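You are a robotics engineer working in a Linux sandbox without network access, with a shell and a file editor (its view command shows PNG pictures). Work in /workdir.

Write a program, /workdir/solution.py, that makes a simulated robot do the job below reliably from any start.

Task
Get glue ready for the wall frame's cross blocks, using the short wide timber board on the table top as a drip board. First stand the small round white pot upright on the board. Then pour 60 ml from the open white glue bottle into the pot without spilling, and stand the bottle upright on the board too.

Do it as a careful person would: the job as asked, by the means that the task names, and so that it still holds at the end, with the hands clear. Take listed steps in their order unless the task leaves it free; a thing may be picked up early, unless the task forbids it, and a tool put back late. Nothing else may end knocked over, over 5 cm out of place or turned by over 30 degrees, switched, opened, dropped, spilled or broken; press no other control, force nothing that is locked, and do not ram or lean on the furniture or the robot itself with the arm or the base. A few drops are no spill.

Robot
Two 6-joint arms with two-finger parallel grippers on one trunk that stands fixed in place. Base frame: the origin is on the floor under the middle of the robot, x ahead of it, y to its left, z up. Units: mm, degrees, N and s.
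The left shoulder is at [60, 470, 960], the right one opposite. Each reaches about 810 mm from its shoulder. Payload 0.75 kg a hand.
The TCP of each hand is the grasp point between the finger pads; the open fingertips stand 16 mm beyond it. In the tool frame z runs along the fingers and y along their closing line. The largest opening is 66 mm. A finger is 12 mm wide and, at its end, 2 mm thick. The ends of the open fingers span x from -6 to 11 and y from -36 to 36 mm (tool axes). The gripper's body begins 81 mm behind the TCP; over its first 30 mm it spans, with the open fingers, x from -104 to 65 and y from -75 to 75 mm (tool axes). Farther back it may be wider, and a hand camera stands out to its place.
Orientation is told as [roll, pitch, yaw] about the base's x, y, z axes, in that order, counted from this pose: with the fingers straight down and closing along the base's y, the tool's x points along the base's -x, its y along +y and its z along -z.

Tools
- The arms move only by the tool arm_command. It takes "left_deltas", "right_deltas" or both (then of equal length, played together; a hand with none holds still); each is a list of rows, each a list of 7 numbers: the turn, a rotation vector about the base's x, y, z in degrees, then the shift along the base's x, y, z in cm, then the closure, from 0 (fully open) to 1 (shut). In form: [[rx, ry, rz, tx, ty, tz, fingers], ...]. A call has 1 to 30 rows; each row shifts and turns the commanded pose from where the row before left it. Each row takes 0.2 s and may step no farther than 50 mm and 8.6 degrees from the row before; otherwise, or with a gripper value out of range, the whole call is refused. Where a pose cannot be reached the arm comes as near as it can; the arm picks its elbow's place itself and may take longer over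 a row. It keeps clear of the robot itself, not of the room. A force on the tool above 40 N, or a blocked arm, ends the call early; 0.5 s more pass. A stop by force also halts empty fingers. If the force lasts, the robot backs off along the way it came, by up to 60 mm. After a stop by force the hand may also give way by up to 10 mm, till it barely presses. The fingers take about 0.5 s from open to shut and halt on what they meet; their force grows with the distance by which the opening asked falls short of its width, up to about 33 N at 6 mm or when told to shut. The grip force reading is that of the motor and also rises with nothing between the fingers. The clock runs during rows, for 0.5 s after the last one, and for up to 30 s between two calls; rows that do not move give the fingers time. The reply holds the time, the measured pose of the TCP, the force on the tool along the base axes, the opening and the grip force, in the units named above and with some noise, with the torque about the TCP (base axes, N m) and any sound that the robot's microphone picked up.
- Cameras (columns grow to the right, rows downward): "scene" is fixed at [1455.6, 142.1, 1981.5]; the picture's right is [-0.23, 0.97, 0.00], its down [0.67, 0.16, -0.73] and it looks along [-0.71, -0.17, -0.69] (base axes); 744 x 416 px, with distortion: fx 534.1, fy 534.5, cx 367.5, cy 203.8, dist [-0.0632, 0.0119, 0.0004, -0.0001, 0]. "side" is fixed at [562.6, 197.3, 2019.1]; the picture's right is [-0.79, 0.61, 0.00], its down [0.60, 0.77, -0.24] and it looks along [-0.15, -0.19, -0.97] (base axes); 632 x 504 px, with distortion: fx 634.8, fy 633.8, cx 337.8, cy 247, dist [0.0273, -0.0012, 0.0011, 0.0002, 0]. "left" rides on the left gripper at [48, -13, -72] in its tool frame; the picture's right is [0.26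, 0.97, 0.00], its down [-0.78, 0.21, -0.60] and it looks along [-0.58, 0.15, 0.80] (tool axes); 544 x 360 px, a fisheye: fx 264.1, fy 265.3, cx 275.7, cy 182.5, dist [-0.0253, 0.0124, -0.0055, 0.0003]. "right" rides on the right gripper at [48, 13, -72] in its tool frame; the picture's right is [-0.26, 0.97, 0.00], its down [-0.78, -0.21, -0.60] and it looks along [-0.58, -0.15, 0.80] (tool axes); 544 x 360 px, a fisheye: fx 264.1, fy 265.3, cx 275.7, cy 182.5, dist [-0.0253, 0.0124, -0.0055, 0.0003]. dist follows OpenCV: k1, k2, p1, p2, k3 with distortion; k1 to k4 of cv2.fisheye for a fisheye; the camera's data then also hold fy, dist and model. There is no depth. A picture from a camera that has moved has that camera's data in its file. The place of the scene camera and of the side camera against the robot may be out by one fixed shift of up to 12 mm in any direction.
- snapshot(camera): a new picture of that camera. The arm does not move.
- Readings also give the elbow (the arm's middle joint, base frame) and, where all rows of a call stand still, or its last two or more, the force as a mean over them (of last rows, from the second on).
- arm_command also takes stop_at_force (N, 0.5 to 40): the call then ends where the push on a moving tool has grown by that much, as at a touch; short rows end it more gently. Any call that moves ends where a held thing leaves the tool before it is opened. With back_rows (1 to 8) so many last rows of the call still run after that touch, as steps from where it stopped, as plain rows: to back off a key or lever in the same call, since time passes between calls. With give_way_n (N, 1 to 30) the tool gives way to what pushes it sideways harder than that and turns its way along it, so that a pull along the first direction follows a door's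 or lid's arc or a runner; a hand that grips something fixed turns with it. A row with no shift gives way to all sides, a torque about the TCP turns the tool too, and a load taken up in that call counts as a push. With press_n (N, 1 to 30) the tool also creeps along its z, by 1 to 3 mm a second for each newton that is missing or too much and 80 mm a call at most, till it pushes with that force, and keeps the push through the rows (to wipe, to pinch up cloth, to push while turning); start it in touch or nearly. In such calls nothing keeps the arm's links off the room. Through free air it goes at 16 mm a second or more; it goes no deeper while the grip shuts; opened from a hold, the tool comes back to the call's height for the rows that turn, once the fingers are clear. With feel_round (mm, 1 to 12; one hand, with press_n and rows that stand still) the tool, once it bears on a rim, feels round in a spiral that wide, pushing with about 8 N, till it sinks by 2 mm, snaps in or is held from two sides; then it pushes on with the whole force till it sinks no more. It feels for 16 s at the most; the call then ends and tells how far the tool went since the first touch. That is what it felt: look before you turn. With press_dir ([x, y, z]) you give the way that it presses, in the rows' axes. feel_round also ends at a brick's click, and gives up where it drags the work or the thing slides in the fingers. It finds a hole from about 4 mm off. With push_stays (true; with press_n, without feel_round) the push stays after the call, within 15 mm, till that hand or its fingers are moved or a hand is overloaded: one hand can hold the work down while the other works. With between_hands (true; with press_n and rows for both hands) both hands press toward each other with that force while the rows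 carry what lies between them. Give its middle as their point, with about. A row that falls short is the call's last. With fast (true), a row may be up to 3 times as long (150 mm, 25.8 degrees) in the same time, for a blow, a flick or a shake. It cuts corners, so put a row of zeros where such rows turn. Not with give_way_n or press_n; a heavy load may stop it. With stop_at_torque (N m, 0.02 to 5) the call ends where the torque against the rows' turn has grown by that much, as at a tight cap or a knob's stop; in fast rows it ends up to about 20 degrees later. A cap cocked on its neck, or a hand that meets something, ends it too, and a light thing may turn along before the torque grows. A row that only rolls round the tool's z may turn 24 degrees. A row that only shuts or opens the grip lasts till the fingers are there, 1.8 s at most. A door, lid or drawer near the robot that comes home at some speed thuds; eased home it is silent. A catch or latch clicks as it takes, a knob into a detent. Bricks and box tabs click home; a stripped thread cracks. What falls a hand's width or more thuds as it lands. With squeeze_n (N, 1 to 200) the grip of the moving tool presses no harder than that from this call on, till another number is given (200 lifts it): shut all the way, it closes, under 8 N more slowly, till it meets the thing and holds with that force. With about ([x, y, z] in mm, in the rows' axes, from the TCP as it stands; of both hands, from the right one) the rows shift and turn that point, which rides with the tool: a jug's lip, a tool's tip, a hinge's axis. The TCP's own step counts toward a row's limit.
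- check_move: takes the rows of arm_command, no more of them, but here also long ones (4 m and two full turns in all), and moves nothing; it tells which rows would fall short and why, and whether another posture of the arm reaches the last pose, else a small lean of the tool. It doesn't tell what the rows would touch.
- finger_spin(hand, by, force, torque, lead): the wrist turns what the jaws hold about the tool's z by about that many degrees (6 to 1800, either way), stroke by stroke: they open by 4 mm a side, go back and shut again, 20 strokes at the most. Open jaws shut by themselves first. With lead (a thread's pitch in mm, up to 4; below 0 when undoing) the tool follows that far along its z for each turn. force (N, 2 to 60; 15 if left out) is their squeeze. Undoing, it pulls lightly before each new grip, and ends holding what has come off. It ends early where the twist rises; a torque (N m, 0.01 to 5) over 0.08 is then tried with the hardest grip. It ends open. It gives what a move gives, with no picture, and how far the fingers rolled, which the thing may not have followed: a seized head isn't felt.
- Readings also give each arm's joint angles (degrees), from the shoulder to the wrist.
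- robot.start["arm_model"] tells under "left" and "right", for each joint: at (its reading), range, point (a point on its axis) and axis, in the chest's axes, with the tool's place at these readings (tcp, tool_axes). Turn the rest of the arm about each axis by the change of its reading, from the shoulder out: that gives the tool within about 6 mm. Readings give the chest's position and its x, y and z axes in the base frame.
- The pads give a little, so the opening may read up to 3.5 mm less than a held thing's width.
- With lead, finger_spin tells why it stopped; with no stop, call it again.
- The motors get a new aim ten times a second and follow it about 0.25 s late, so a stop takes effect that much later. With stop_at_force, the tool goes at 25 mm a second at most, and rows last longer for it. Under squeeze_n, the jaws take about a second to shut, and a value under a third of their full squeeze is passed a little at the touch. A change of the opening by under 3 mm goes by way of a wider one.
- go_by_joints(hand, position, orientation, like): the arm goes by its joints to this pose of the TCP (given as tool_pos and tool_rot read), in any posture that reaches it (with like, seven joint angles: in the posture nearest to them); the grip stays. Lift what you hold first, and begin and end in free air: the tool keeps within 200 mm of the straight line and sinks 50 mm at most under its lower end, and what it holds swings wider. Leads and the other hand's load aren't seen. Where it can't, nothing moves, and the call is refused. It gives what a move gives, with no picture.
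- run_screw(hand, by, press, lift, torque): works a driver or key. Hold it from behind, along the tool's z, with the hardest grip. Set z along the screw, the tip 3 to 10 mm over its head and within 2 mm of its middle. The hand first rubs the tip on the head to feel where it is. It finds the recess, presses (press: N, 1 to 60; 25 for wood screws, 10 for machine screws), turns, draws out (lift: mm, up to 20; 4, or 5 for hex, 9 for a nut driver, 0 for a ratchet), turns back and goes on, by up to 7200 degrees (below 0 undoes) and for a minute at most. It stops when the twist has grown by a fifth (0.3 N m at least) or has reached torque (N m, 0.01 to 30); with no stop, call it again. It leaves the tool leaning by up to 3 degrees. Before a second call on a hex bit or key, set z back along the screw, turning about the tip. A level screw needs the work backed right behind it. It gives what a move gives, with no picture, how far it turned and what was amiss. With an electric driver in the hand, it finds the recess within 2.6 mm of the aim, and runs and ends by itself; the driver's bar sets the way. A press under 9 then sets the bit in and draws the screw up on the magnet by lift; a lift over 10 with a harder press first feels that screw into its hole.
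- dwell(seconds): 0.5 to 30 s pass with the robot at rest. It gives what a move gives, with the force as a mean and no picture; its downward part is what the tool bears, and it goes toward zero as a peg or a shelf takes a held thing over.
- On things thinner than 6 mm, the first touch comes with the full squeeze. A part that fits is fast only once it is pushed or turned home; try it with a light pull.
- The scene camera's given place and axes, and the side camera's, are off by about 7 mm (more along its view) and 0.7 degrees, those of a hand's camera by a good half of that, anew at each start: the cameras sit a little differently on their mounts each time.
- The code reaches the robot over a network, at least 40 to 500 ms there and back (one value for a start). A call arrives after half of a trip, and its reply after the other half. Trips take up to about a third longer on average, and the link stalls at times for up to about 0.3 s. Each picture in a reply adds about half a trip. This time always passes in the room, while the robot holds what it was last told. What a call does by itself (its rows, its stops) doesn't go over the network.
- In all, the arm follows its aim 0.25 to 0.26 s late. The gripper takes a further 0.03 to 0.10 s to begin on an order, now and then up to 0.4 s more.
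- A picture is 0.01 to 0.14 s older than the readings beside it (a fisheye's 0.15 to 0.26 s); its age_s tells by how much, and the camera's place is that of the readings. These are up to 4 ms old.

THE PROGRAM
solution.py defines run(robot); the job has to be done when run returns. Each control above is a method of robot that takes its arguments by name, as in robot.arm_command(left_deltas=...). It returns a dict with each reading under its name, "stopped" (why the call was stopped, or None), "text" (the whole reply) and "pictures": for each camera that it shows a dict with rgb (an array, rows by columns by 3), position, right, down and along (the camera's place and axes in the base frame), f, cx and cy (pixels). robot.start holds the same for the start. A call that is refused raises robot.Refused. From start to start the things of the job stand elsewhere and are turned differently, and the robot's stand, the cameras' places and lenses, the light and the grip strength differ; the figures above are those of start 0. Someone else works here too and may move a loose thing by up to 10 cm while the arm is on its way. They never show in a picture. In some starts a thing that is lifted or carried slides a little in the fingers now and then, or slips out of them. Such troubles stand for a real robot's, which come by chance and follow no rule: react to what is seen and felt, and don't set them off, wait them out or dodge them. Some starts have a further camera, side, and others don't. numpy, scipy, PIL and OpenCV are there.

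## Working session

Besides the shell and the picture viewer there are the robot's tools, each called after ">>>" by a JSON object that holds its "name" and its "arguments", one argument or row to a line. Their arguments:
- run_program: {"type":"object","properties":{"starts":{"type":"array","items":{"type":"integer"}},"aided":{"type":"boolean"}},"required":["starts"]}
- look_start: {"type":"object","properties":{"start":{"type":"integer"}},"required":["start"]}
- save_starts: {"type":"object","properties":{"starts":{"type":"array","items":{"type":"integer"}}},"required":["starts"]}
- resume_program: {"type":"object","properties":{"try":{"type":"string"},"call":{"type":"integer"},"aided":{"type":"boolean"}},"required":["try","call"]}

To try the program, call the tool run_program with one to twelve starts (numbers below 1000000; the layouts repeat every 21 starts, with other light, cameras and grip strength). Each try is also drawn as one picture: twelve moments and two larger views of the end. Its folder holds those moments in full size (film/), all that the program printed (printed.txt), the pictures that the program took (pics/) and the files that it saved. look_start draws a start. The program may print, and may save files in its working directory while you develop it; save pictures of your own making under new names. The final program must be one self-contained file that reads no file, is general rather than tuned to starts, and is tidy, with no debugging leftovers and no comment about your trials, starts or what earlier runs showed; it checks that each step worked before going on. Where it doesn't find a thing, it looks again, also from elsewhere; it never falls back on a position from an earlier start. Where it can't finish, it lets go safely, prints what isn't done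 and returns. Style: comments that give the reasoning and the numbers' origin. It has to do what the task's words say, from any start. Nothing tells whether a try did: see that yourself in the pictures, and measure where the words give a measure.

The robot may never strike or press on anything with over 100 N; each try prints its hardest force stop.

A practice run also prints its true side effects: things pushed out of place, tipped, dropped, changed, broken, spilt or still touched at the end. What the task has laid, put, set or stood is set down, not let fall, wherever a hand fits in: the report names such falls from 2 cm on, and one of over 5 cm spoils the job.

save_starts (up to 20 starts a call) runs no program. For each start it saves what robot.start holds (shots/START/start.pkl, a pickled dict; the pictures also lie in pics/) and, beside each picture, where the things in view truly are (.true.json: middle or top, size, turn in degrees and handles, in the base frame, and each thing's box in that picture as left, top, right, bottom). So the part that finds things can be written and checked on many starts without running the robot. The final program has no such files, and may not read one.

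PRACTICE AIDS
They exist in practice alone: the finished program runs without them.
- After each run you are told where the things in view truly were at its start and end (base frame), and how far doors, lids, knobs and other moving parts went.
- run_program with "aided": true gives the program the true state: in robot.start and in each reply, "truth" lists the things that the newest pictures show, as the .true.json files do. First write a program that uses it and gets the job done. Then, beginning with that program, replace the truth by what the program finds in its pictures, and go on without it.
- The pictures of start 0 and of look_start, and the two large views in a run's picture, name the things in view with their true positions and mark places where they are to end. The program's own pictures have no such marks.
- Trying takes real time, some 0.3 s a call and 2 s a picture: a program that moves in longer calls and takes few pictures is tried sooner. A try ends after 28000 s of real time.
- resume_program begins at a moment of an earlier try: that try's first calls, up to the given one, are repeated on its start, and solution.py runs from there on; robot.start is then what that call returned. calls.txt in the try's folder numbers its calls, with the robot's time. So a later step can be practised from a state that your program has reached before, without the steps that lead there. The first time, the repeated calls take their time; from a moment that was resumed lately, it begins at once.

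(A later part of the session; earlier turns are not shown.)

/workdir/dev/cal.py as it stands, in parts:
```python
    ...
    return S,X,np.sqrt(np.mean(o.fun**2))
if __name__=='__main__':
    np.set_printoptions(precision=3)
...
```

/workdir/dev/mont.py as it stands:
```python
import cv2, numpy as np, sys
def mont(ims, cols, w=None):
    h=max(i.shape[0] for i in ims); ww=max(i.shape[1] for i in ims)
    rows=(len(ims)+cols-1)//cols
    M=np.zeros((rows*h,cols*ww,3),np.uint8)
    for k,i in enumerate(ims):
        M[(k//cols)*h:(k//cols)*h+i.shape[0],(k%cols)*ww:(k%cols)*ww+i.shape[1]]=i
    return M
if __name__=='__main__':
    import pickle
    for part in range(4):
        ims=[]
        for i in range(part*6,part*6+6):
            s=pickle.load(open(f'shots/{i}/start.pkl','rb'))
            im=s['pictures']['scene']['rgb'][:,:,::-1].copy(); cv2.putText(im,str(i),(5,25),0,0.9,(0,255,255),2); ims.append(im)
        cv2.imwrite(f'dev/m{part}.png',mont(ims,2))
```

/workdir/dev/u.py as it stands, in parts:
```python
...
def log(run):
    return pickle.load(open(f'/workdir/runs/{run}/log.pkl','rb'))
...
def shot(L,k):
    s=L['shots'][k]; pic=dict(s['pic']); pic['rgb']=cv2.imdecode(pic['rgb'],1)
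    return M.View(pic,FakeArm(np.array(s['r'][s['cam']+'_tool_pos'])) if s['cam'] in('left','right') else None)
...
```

```bash
cd /workdir/dev; cat > own.py <<'E'
from u import *
def owns(run):
    L=log(run); return L,[e[2][1] for e in L['trace'] if e[0]=='note' and e[2][0]=='own']
if __name__=='__main__':
    ims=[]
    for run in sys.argv[1:]:
        L,ks=owns(run); print(run,ks)
        ks=[k for k in ks if L['shots'][k]['cam']=='left']
        for k in [ks[0],ks[1],ks[3],ks[-2]]:
            im=shot(L,k).lens['rgb'][:,:,::-1].copy(); cv2.putText(im,'%s %d w%.1f'%(run,k,L['shots'][k]['r']['left_gripper_width']),(3,14),0,0.5,(0,255,255),1); ims.append(im)
    cv2.imwrite('v.png',mont(ims,4))
E
python3 own.py 022_start15 022_start3 022_start19 022_start1
```

```text
022_start15 [20, 21, 29, 30, 33, 35, 37, 39, 48, 53, 69, 70, 71, 79]
022_start3 [11, 12, 19, 20, 23, 25, 27, 37, 43]
022_start19 [11, 12, 20, 21, 23, 25, 27, 39, 45]
022_start1 [11, 12, 20, 55, 56, 59, 61, 63, 74, 80]
```

View /workdir/dev/v.png

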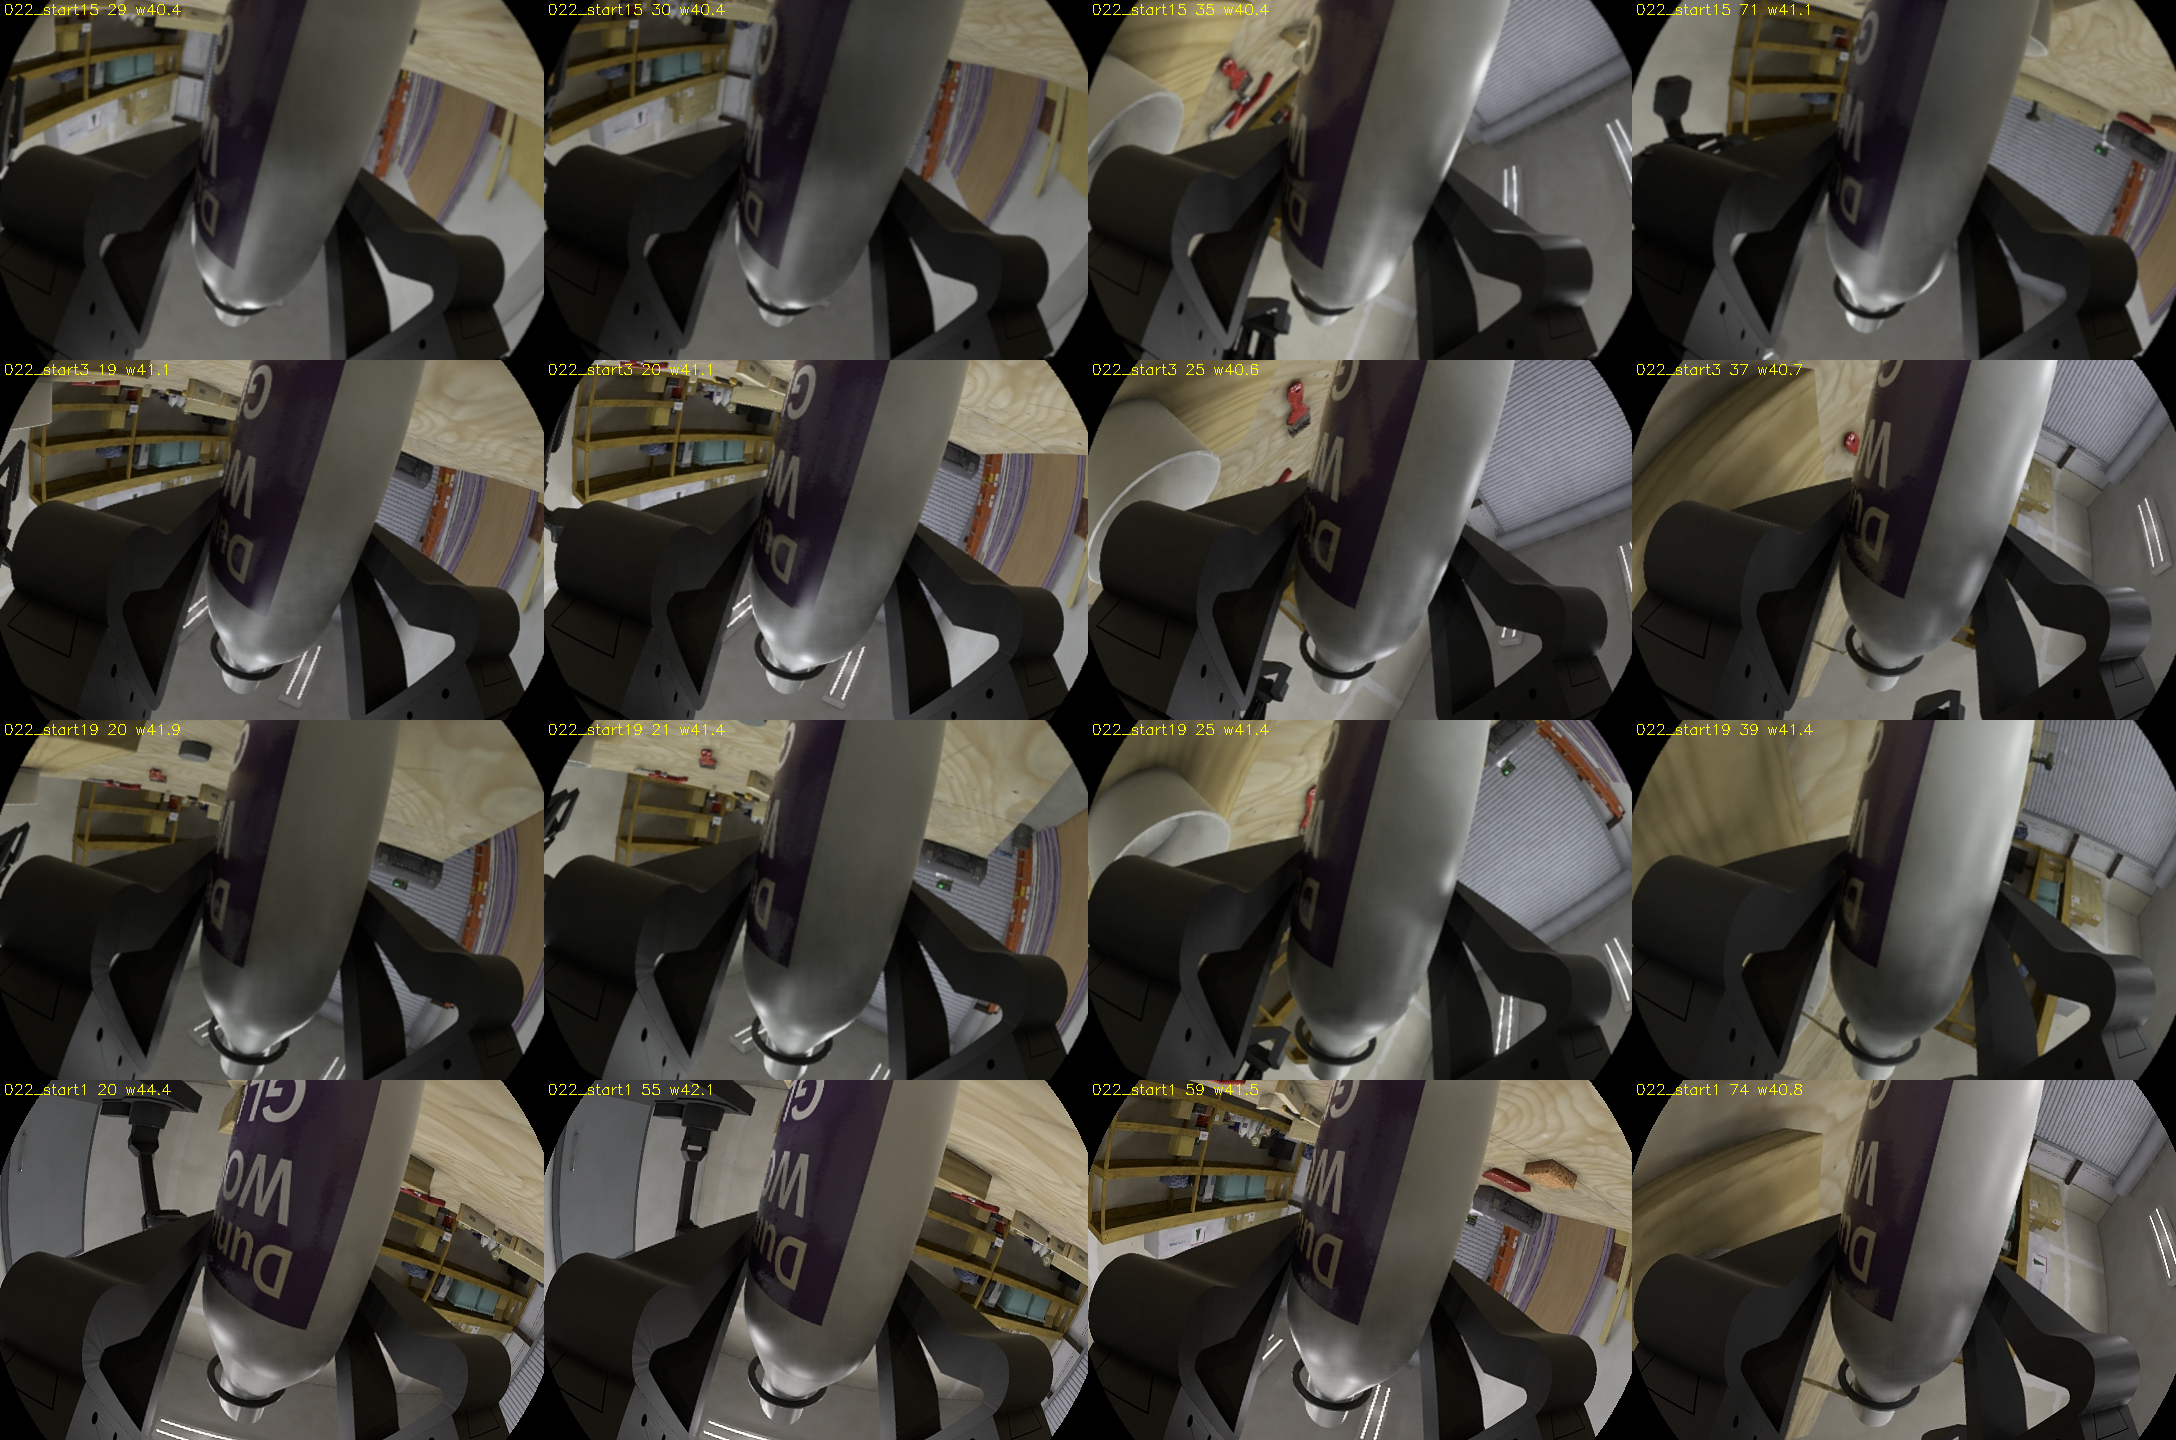

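```bash
cd /workdir/dev; wc -l src/*.py; cat src/a_head.py src/b_vision.py
```

```text
  106 src/a_head.py
  336 src/b_vision.py
  264 src/c_arm.py
  181 src/d_plan.py
  440 src/e_job.py
 1327 total
"""Stand the pot on the drip board, pour 60 ml of glue into it, stand the bottle beside it.

The fixed cameras tell roughly where things are; the hand cameras then fit each thing's outline from close by.
The right hand carries the pot by its rim and afterwards holds its camera over it, while the left hand tips the
bottle in small steps until the glue's edge on the pot's wall shows 60 ml.

Lengths are in mm, angles in degrees. A pose is a pair (point, rotation matrix) in the base frame.
"""
import itertools
import math
from collections import namedtuple

import cv2
import numpy as np
from scipy.spatial.transform import Rotation

UP = np.array([0.0, 0.0, 1.0])
FLAT = np.array([1.0, 1.0, 0.0])
BENCH_Z = 900.0
DOSE_ML = 60.0

# Sizes of the things, measured in close pictures of them.
BOARD_SIZE = np.array([270.0, 140.0, 38.0])
POT_HEIGHT, POT_RIM, POT_FOOT, POT_WALL = 45.0, 42.0, 36.2, 1.4
POT_FLOOR, POT_FLOOR_RADIUS = 2.0, 33.4     # inside
BOTTLE_HALF = np.array([32.0, 22.5])        # half axes of the oval body
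NECK_HALF = np.array([15.0, 10.6])          # half axes of the oval neck
SHOULDER_Z, NECK_Z, MOUTH_Z = 120.0, 148.0, 168.0
COLLAR_RADIUS, COLLAR_Z = 17.0, 150.0       # the round dark collar under the thread


class Trouble(Exception):
    """A step did not work; it may be tried again."""


# ---------------------------------------------------------------- geometry

def norm(v):
    return np.linalg.norm(v, axis=-1)


def unit(v):
    return v / norm(v)[..., None]


def turn(rotvec):
    """Rotation matrix of a rotation vector, or a stack of them."""
    rotvec = np.asarray(rotvec, float)
    return Rotation.from_rotvec(rotvec.reshape(-1, 3), degrees=True).as_matrix().reshape(rotvec.shape + (3,))


def turn_of(R):
    return Rotation.from_matrix(R).as_rotvec(degrees=True)


def turn_between(a, b):
    """Rotation vector of the least turn from one unit vector to another."""
    axis = np.cross(a, b)
    return np.degrees(np.arctan2(norm(axis), a @ b)) * axis / (norm(axis) + 1e-9)


def about_z(angle):
    return turn(np.multiply.outer(angle, UP))


def about_y(angle):
    return turn(np.multiply.outer(angle, [0.0, 1.0, 0.0]))


def bearing(v):
    return np.degrees(np.arctan2(v[..., 1], v[..., 0]))


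def heading(azimuth):
    return about_z(azimuth)[..., 0]


def wrap(angle, period=360.0):
    return (angle + period / 2) % period - period / 2


def lean(axis):
    """Angle of a unit vector from the vertical."""
    return np.degrees(np.arccos(np.clip(axis[..., 2], -1.0, 1.0)))


def tool_axes(azimuth, down, roll=0.0):
    """Fingers toward azimuth and so many degrees under level; at roll 0 they close level, camera underneath."""
    return about_z(azimuth) @ about_y(np.add(down, 90.0)) @ about_z(roll)


def azimuth_of(R):
    """The way that a tool faces, from its closing line: that also holds with the fingers straight down."""
    return bearing(R[:, 1]) - 90


def over(value, limit, scale):
    """Cost that is nil up to a limit and reaches 1 at limit + scale; a negative scale makes it a lower limit."""
    return np.maximum((value - limit) / scale, 0.0) ** 2


def grid(*axes):
    """Every combination of the given values, as one flat array per axis."""
    return [a.ravel().astype(float) for a in np.meshgrid(*axes, indexing="ij")]


# ---------------------------------------------------------------- pictures

# Kinds of contour: the thing is paler or yellower than what lies behind it, any step, a thin bright or dark line.
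PALE, YELLOW, STEP, BRIGHT_LINE, DARK_LINE = range(5)


class View:
    """A picture with its camera. Colours are kept as logarithms of ratios, so that light and colour cast cancel."""

    def __init__(self, picture, arm=None):
        self.lens, self.arm = picture, arm
        self.place_camera()
        self.size = np.array(picture["rgb"].shape[1::-1])
        # Adding 6 grey levels keeps the grain of dark parts from blowing up in the ratios.
        r, g, b = cv2.split(cv2.GaussianBlur(picture["rgb"].astype(np.float32), (0, 0), 0.6) + 6.0)
        grey = (r + g + b) / 3
        self.layers = np.log(np.dstack([grey, (r + g) / (2 * b), r / g]))
        self.smooth = cv2.GaussianBlur(self.layers, (0, 0), 0.8)
        # The robot is nearly black. Wide black patches and their borders tell nothing about the things.
        dark = (grey < 0.36 * np.percentile(grey, 90)).astype(np.uint8)
        dark = cv2.morphologyEx(dark, cv2.MORPH_OPEN, np.ones((6, 6), np.uint8))
        self.free = 1.0 - cv2.dilate(dark, np.ones((7, 7), np.uint8)).astype(np.float32)
        # The purple label's border runs just inside the bottle's outline and is four times as strong, so it is damped.
        purple = (self.smooth[..., 2] - self.smooth[..., 1] > 0.12).astype(np.float32)
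        self.gain = self.free * (1 - 0.85 * cv2.dilate(purple, np.ones((3, 3), np.uint8)))
        # The bench's grain stays within 0.07 of its mean hue, and the board lies 0.13 to 0.22 over it. Cut to the span
        # between the two, the hue shows neither the grain nor the bench's own edge.
        bench = self.project(np.stack(grid(np.arange(520, 900, 15), np.arange(-500, 500, 15), [BENCH_Z]), -1))
        hues = np.append(self.sample(self.smooth, bench)[self.seen(bench) > 0.5, 1], 0.2)
        self.timber = np.clip(self.layers[..., 1] - float(np.median(hues)), 0.02, 0.17)

    def place_camera(self):
        """The camera's pose as given, with what is known of its hand's error taken out. A hand tilts about its TCP."""
        self.pivot = self.eye = np.array(self.lens["position"], float)
        self.axes = np.array([self.lens["right"], self.lens["down"], self.lens["along"]], float)
        if self.arm:
            self.pivot, self.axes = self.arm.p, self.axes @ self.arm.tilt
            self.eye = self.pivot + (self.eye + self.arm.error - self.pivot) @ self.arm.tilt

    def project(self, points):
        x, y, z = np.moveaxis((points - self.eye) @ self.axes.T, -1, 0)
        lens, k = self.lens, self.lens["dist"]
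        if lens["model"] == "fisheye":
            r = np.hypot(x, y) + 1e-9
            t = np.minimum(np.arctan2(r, z), 1.5)
            scale = t * (1 + t**2 * (k[0] + t**2 * (k[1] + t**2 * (k[2] + t**2 * k[3])))) / r
            u, v = x * scale, y * scale
        else:
            x, y = x / np.maximum(z, 1.0), y / np.maximum(z, 1.0)
            r2 = np.minimum(x * x + y * y, 2.0)
            scale = 1 + r2 * (k[0] + r2 * (k[1] + r2 * k[4]))
            u = x * scale + 2 * k[2] * x * y + k[3] * (r2 + 2 * x * x)
            v = y * scale + k[2] * (r2 + 2 * y * y) + 2 * k[3] * x * y
        return np.stack([lens["cx"] + lens["f"] * u, lens["cy"] + lens["fy"] * v], -1)

    @staticmethod
    def sample(image, uv):
        rows = uv.reshape(len(uv), -1, 2).astype(np.float32)
        values = cv2.remap(image, rows, None, cv2.INTER_LINEAR, borderMode=cv2.BORDER_REPLICATE)
        return values.reshape(uv.shape[:-1] + image.shape[2:])

    def within(self, uv):
        return np.all((uv > 2) & (uv < self.size - 3), -1)

    def seen(self, uv):
        return self.sample(self.free, uv) * self.within(uv)

    def contrast(self, uv, normal, kinds):
        """Strength of the given kind of contour at each pixel; the normals point out of the thing."""
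        step = self.sample(self.layers, uv + normal) - self.sample(self.layers, uv - normal)
        light, yellow, red = np.moveaxis(step, -1, 0)
        # Shadows change the light but not the colour, so light counts for less.
        strength = np.where(kinds == PALE, yellow + 0.15 * np.abs(light), np.sqrt(0.3 * light**2 + yellow**2 + 2 * red**2))
        if np.any(kinds == YELLOW):
            timber = self.sample(self.timber, uv - normal) - self.sample(self.timber, uv + normal)
            strength = np.where(kinds == YELLOW, timber * (1.5 + np.minimum(np.abs(light), 0.5)), strength)
        if np.any(kinds >= BRIGHT_LINE):
            here, a, b = (self.sample(self.layers, uv + k * normal)[..., 0] for k in (0, 2, -2))
            line = np.where(kinds == BRIGHT_LINE, 1, -1) * (here - (a + b) / 2) - 0.25 * np.abs(a - b)
            strength = np.where(kinds >= BRIGHT_LINE, line, strength)
        return np.maximum(strength, 0.0) * self.sample(self.gain, uv) * self.within(uv)


# ---------------------------------------------------------------- the things' outlines

def oval(half_axes, z, count=64):
    t = np.arange(count) * 2 * np.pi / count
    return np.column_stack([np.stack([np.cos(t), np.sin(t)], -1) * half_axes, np.full(count, z)])


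class Sight:
    """Outlines of convex solids as seen from an eye; everything is in the thing's own frame."""

    def __init__(self, eye, middle):
        along = unit(middle - eye)
        right = unit(np.cross(along, [0.01, 0.02, 1.0]))
        self.eye, self.axes = eye, np.array([right, np.cross(along, right), along])

    def flat(self, points):
        d = (points - self.eye) @ self.axes.T
        return (1000 * d[:, :2] / np.maximum(d[:, 2:], 1.0)).astype(np.float32)

    def outline(self, solid, count):
        """Evenly spaced points round the silhouette, and their tangents."""
        uv = self.flat(solid)
        order = cv2.convexHull(uv, returnPoints=False)[:, 0]
        order = np.append(order, order[0])
        run = np.append(0, np.cumsum(norm(np.diff(uv[order], axis=0))))
        at = (np.arange(count) + 0.5) * run[-1] / count
        i = np.searchsorted(run, at) - 1
        edge = solid[order[i + 1]] - solid[order[i]]
        return solid[order[i]] + ((at - run[i]) / (run[i + 1] - run[i]))[:, None] * edge, unit(edge)

    def beside(self, points, solid):
        """Which points lie outside the silhouette of a solid."""
        hull = cv2.convexHull(self.flat(solid))
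        return np.array([cv2.pointPolygonTest(hull, (float(u), float(v)), False) < 0 for u, v in self.flat(points)])


def joined(*parts):
    """One contour (points, tangents, kinds) from parts given as (outline, which points to keep, kind)."""
    pieces = [(points[keep], tangents[keep], np.full(len(points), kind)[keep]) for (points, tangents), keep, kind in parts]
    return [np.concatenate(column) for column in zip(*pieces)]


def pot_solid():
    return np.vstack([oval(POT_RIM, POT_HEIGHT), oval(POT_FOOT, 0.0)])


def bottle_solid():
    return np.vstack([oval(BOTTLE_HALF, 0.0), oval(BOTTLE_HALF, SHOULDER_Z), oval(NECK_HALF, NECK_Z)])


def board_solid():
    return np.array(list(itertools.product((-0.5, 0.5), (-0.5, 0.5), (0.0, 1.0)))) * BOARD_SIZE


def pot_contour(eye):
    sight = Sight(eye, UP * POT_HEIGHT / 2)
    whole = sight.outline(pot_solid(), 72)
    rim = sight.outline(oval(POT_RIM - POT_WALL / 2, POT_HEIGHT), 72)
    # The outer wall takes the wood's colour by reflection, so only the top is reliably paler than the wood.
    top = whole[0][:, 2] > POT_HEIGHT - 1
    near = rim[0] @ (unit(eye) * FLAT) > 5
    return joined((whole, top, PALE), (whole, ~top, STEP), (rim, near, BRIGHT_LINE))


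def bottle_contour(eye):
    sight = Sight(eye, UP * MOUTH_Z / 2)
    body, neck = bottle_solid(), np.vstack([oval(NECK_HALF, NECK_Z), oval(NECK_HALF, MOUTH_Z)])
    collar = oval(COLLAR_RADIUS, COLLAR_Z)
    wide, narrow, band = sight.outline(body, 100), sight.outline(neck, 36), sight.outline(collar, 36)
    parts = [(wide, sight.beside(wide[0], np.vstack([neck, collar])), STEP),
             (narrow, sight.beside(narrow[0], np.vstack([body, collar])), STEP),
             (band, band[0] @ (eye * FLAT) > 0, DARK_LINE)]
    if eye[2] > MOUTH_Z + 20:
        parts.append((sight.outline(oval(NECK_HALF - 0.5, MOUTH_Z), 36), slice(None), BRIGHT_LINE))
    return joined(*parts)


def board_contour(eye):
    sight, solid = Sight(eye, UP * BOARD_SIZE[2] / 2), board_solid()
    whole, top = sight.outline(solid, 100), sight.outline(solid[1::2], 100)
    inner = ~sight.beside(top[0] * [1.03, 1.05, 1.0], solid)
    return joined((whole, slice(None), YELLOW), (top, inner, STEP))


# hue: 1 if yellower than the bench, -1 if paler. yaws, pitch: steps of the search, fine enough for fit() to take over.
# grip_widths: what the opening reads with the thing in the fingers.
Thing = namedtuple("Thing", "name solid contour hue yaws pitch grip_widths")
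POT = Thing("pot", pot_solid(), pot_contour, -1, (0,), 8, (1.0, 12.0))
BOTTLE = Thing("bottle", bottle_solid(), bottle_contour, -1, (0, 45, 90, 135), 8, (33.0, 50.0))
BOARD = Thing("board", board_solid(), board_contour, 1, tuple(range(0, 180, 10)), 16, None)

# foot, axes: the thing's pose. tilt: the turn about the view's pivot by which it appears displaced.
# quality: the share of its contour that lies on a clear edge.
Fit = namedtuple("Fit", "foot axes tilt quality")


# ---------------------------------------------------------------- finding the things

def contour_pixels(view, thing, foot, axes):
    """The contour of a thing at a pose: its points in the thing's frame, pixels, outward normals and kinds."""
    points, tangents, kinds = thing.contour((view.eye - foot) @ axes)
    uv = view.project(foot + points @ axes.T)
    along = unit(view.project(foot + (points + 0.5 * tangents) @ axes.T) - uv + 1e-9)
    return points, uv, along[:, ::-1] * [1, -1], kinds


def nearest_edges(view, uv, normal, kinds, reach):
    """For each contour pixel, how far along its normal the likeliest edge lies, and a weight for that edge."""
    s = np.arange(-2 * reach - 1, 2 * reach + 1.01, 0.5)
    strength = view.contrast(uv + s[:, None, None] * normal, normal, kinds)
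    inner = strength[1:-1]
    # The wood's grain makes steps of up to about 0.06; true contours make 0.1 and more.
    worth = (inner / (inner + 0.12))**2 * np.exp(-0.5 * (s[1:-1, None] / reach)**2)
    worth *= (inner >= strength[:-2]) & (inner >= strength[2:])
    i, j = worth.argmax(0) + 1, np.arange(len(uv))
    a, b, c = strength[i - 1, j], strength[i, j], strength[i + 1, j]
    offset = s[i] + 0.25 * np.clip((a - c) / np.minimum(a - 2 * b + c, -1e-6), -1, 1)
    return offset, (b / (b + 0.06))**2 * (worth.max(0) > 0) * view.seen(uv)


def fit(view, thing, foot, axes, slack, pivot=None, start=None):
    """Fit a thing's contour to the picture, by robust least squares over a shrinking reach.

    The unknowns are its shift (x, y, z), a tilt (about x, y) about the pivot, and a turn about its own axis.
    slack holds their expected sizes, start a first guess of them.
    """
    pivot = view.pivot if pivot is None else pivot
    slack = np.array(slack, float)
    x = np.zeros(6) if start is None else np.array(start, float)

    def apparent(x):
        tilt = turn([x[3], x[4], 0.0])
        return pivot + tilt @ (foot + x[:3] - pivot), tilt @ axes @ about_z(x[5])

    for reach in (4, 3, 3, 2, 2, 1.5, 1, 1, 1):
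        points, uv, normal, kinds = contour_pixels(view, thing, *apparent(x))
        offset, weight = nearest_edges(view, uv, normal, kinds, reach)
        nudged = (apparent(x + dx) for dx in 0.05 * np.eye(6))
        J = np.stack([np.sum((view.project(p + points @ R.T) - uv) * normal, -1) / 0.05 for p, R in nudged], -1)
        step = np.zeros(6)
        for _ in range(4):
            w = weight / (reach**2 + 4 * (offset - J @ step)**2)
            step = np.linalg.solve(J.T @ (J * w[:, None]) + np.diag(slack**-2), J.T @ (w * offset) - x / slack**2)
        x += step
    # A contour that is mostly hidden must not pass on the strength of the little that shows.
    quality = np.sum(weight * np.exp(-0.5 * (offset - J @ step)**2)) / max(view.seen(uv).sum(), 0.6 * len(uv))
    return Fit(foot + x[:3], axes @ about_z(x[5]), turn([x[3], x[4], 0.0]), quality)


def standing_slack(view):
    """A fixed camera's errors go into the thing's place; a hand is read up to 6 degrees and some mm off."""
    return (25, 25, 10, 4, 4, 25) if view.arm else (15, 15, 0.01, 0.01, 0.01, 25)


def shown(view, found):
    """The pose at which a fitted thing appears in the view."""
    return view.pivot + found.tilt @ (found.foot - view.pivot), found.tilt @ found.axes


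def patch_scores(view, thing, feet, axes):
    """How well a patch of the thing's outline and hue stands out (-1 to 1) with its foot at each of feet."""
    eye, middle = (view.eye - feet.mean(0)) @ axes, UP * thing.solid[:, 2].max() / 2
    rim, tangent = Sight(eye, middle).outline(thing.solid, 32)
    out = unit(np.cross(tangent, rim - eye))
    out *= thing.pitch * np.sign(np.sum(out * (rim - middle), -1, keepdims=True))
    uv = view.project(feet[:, None, None] + np.array([rim + out, rim - out, (rim + middle) / 2]) @ axes.T)
    around, *within = np.moveaxis(view.sample(view.smooth, uv), 1, 0)
    steps = [thing.hue * (part - around)[..., 1] for part in within]
    if thing is BOARD:      # a white thing may stand on it
        step = np.where(steps[1] < -0.1, steps[0], np.minimum(*steps)).clip(-0.02)
    else:                   # against the grey floor a white thing differs in light alone
        step = np.minimum(*[step + 0.2 * np.maximum((part - around)[..., 0], 0) for step, part in zip(steps, within)])
    seen = view.seen(uv).min(1)
    # The things differ from the bench by about 0.2 in hue.
    return np.sum(np.tanh(step / 0.12) * seen, -1) / np.maximum(seen.sum(-1), 0.8 * len(rim))


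def track(view, thing, foot, axes, slack, pivot=None):
    """Fit a thing whose pose is known to about 40 mm: slide its contour over the picture first, then fit."""
    middle = foot + axes[:, 2] * thing.solid[:, 2].max() / 2
    ray = middle - view.eye
    # 15 mm for the place, and 6 degrees for a hand camera's aim. Only from close by does the distance show in the size.
    radius = view.lens["f"] * (15 / norm(ray) + 0.1 if view.arm else 10 / norm(ray) + 0.003)
    slides = np.stack(grid(*[np.arange(-radius, radius, 2.0)] * 2), -1)
    starts = []
    for farther in np.arange(-42, 43, 14) if view.arm else (0.0,):
        shift = farther * unit(ray)
        _, uv, normal, kinds = contour_pixels(view, thing, foot + shift, axes)
        pixels_per_mm = np.stack([view.project(middle + shift + e) - view.project(middle + shift) for e in np.eye(3)], -1)
        strength = view.contrast(uv[::2] + slides[:, None], 1.5 * normal[::2], kinds[::2])
        score = np.mean(strength / (strength + 0.1), 1)
        for _ in range(2):
            slide = slides[score.argmax()]
            starts.append((score.max(), shift + np.linalg.lstsq(pixels_per_mm, slide, rcond=1e-2)[0]))
            score[norm(slides - slide) < 6] = 0
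    fits = [fit(view, thing, foot, axes, slack, pivot, np.append(shift, [0, 0, 0]))
            for _, shift in sorted(starts, key=lambda start: -start[0])[:8]]
    return max(fits, key=lambda f: f.quality)


def search(view, thing, centre, span, guesses=()):
    """The likeliest places of a thing that stands within span (x, y) of centre, as (merit, Fit), best first."""
    cell = 96       # within such a cell the outline hardly changes its shape
    steps = np.arange(0, cell, thing.pitch) - cell / 2
    offsets = np.stack(grid(steps, steps, [0]), -1)
    patches = []
    for x, y in zip(*grid(*(np.arange(cell / 2 - half, half, cell) for half in span))):
        feet = centre + [x, y, 0] + offsets
        for axes in about_z(np.array(thing.yaws, float)):
            scores = patch_scores(view, thing, feet, axes)
            patches.append((scores.max(), feet[scores.argmax()], axes))
    starts = []
    for score, foot, axes in sorted(patches, key=lambda patch: -patch[0]):
        if score > 0.25 and len(starts) < 4 and all(norm(foot - other) > 40 for other, _ in starts):
            starts.append((foot, axes))
    found, slack = [], standing_slack(view)
    for foot, axes in [*starts, *guesses]:
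        best = track(view, thing, foot, axes, slack)
        if thing is not POT and best.quality > 0.15:    # a patch tells little about the oval's yaw, and a long edge slides
            place = best.foot * FLAT + foot * UP
            again = [track(view, thing, place, best.axes @ about_z(a), slack) for a in (thing.yaws if thing is BOTTLE else (0,))]
            best = max([best, *again], key=lambda f: f.quality)
        p, R = shown(view, best)
        found.append((best.quality * patch_scores(view, thing, p[None], R)[0], best))
    return sorted(found, key=lambda entry: -entry[0])


def pot_inside(z):
    """Radius of the pot's inner wall at a height over its foot."""
    return np.interp(z, [POT_FLOOR, POT_HEIGHT], [POT_FLOOR_RADIUS, POT_RIM - POT_WALL])


def glue_volume(view, foot):
    """Millilitres in the pot that stands at foot, from where the cream glue meets its white far wall."""
    toward = heading(bearing(foot - view.eye) + np.linspace(-60, 60, 41))
    # Each track runs from the middle of the floor to the wall, and up it. Negative heights stand for the floor.
    height = np.arange(-25.0, POT_HEIGHT - 3, 0.25)
    z = np.maximum(height, POT_FLOOR)
    radius = pot_inside(z) + np.minimum(height - POT_FLOOR, 0)
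    uv = view.project(foot + toward[:, None] * radius[:, None] + z[:, None] * UP)
    hue = view.sample(view.layers, uv)[..., 1]
    hue -= np.median(hue[:, height > POT_HEIGHT - 10])
    glue = np.percentile(hue, 90)
    if glue < 0.1:          # glue is about 0.25 yellower than the wall
        return 0.0
    # The edge is where the most glue lies below and the least above.
    edge = np.mean(np.sort(height[np.cumsum(hue - glue / 2, axis=1).argmax(1)])[10:-10]) - 0.6
    if edge < POT_FLOOR:    # a puddle that has not reached the wall: too little to measure
        return 1.0
    low, high = pot_inside(POT_FLOOR), pot_inside(edge)
    return max(math.pi * (edge - POT_FLOOR) * (low**2 + low * high + high**2) / 3000, 1.0)
```

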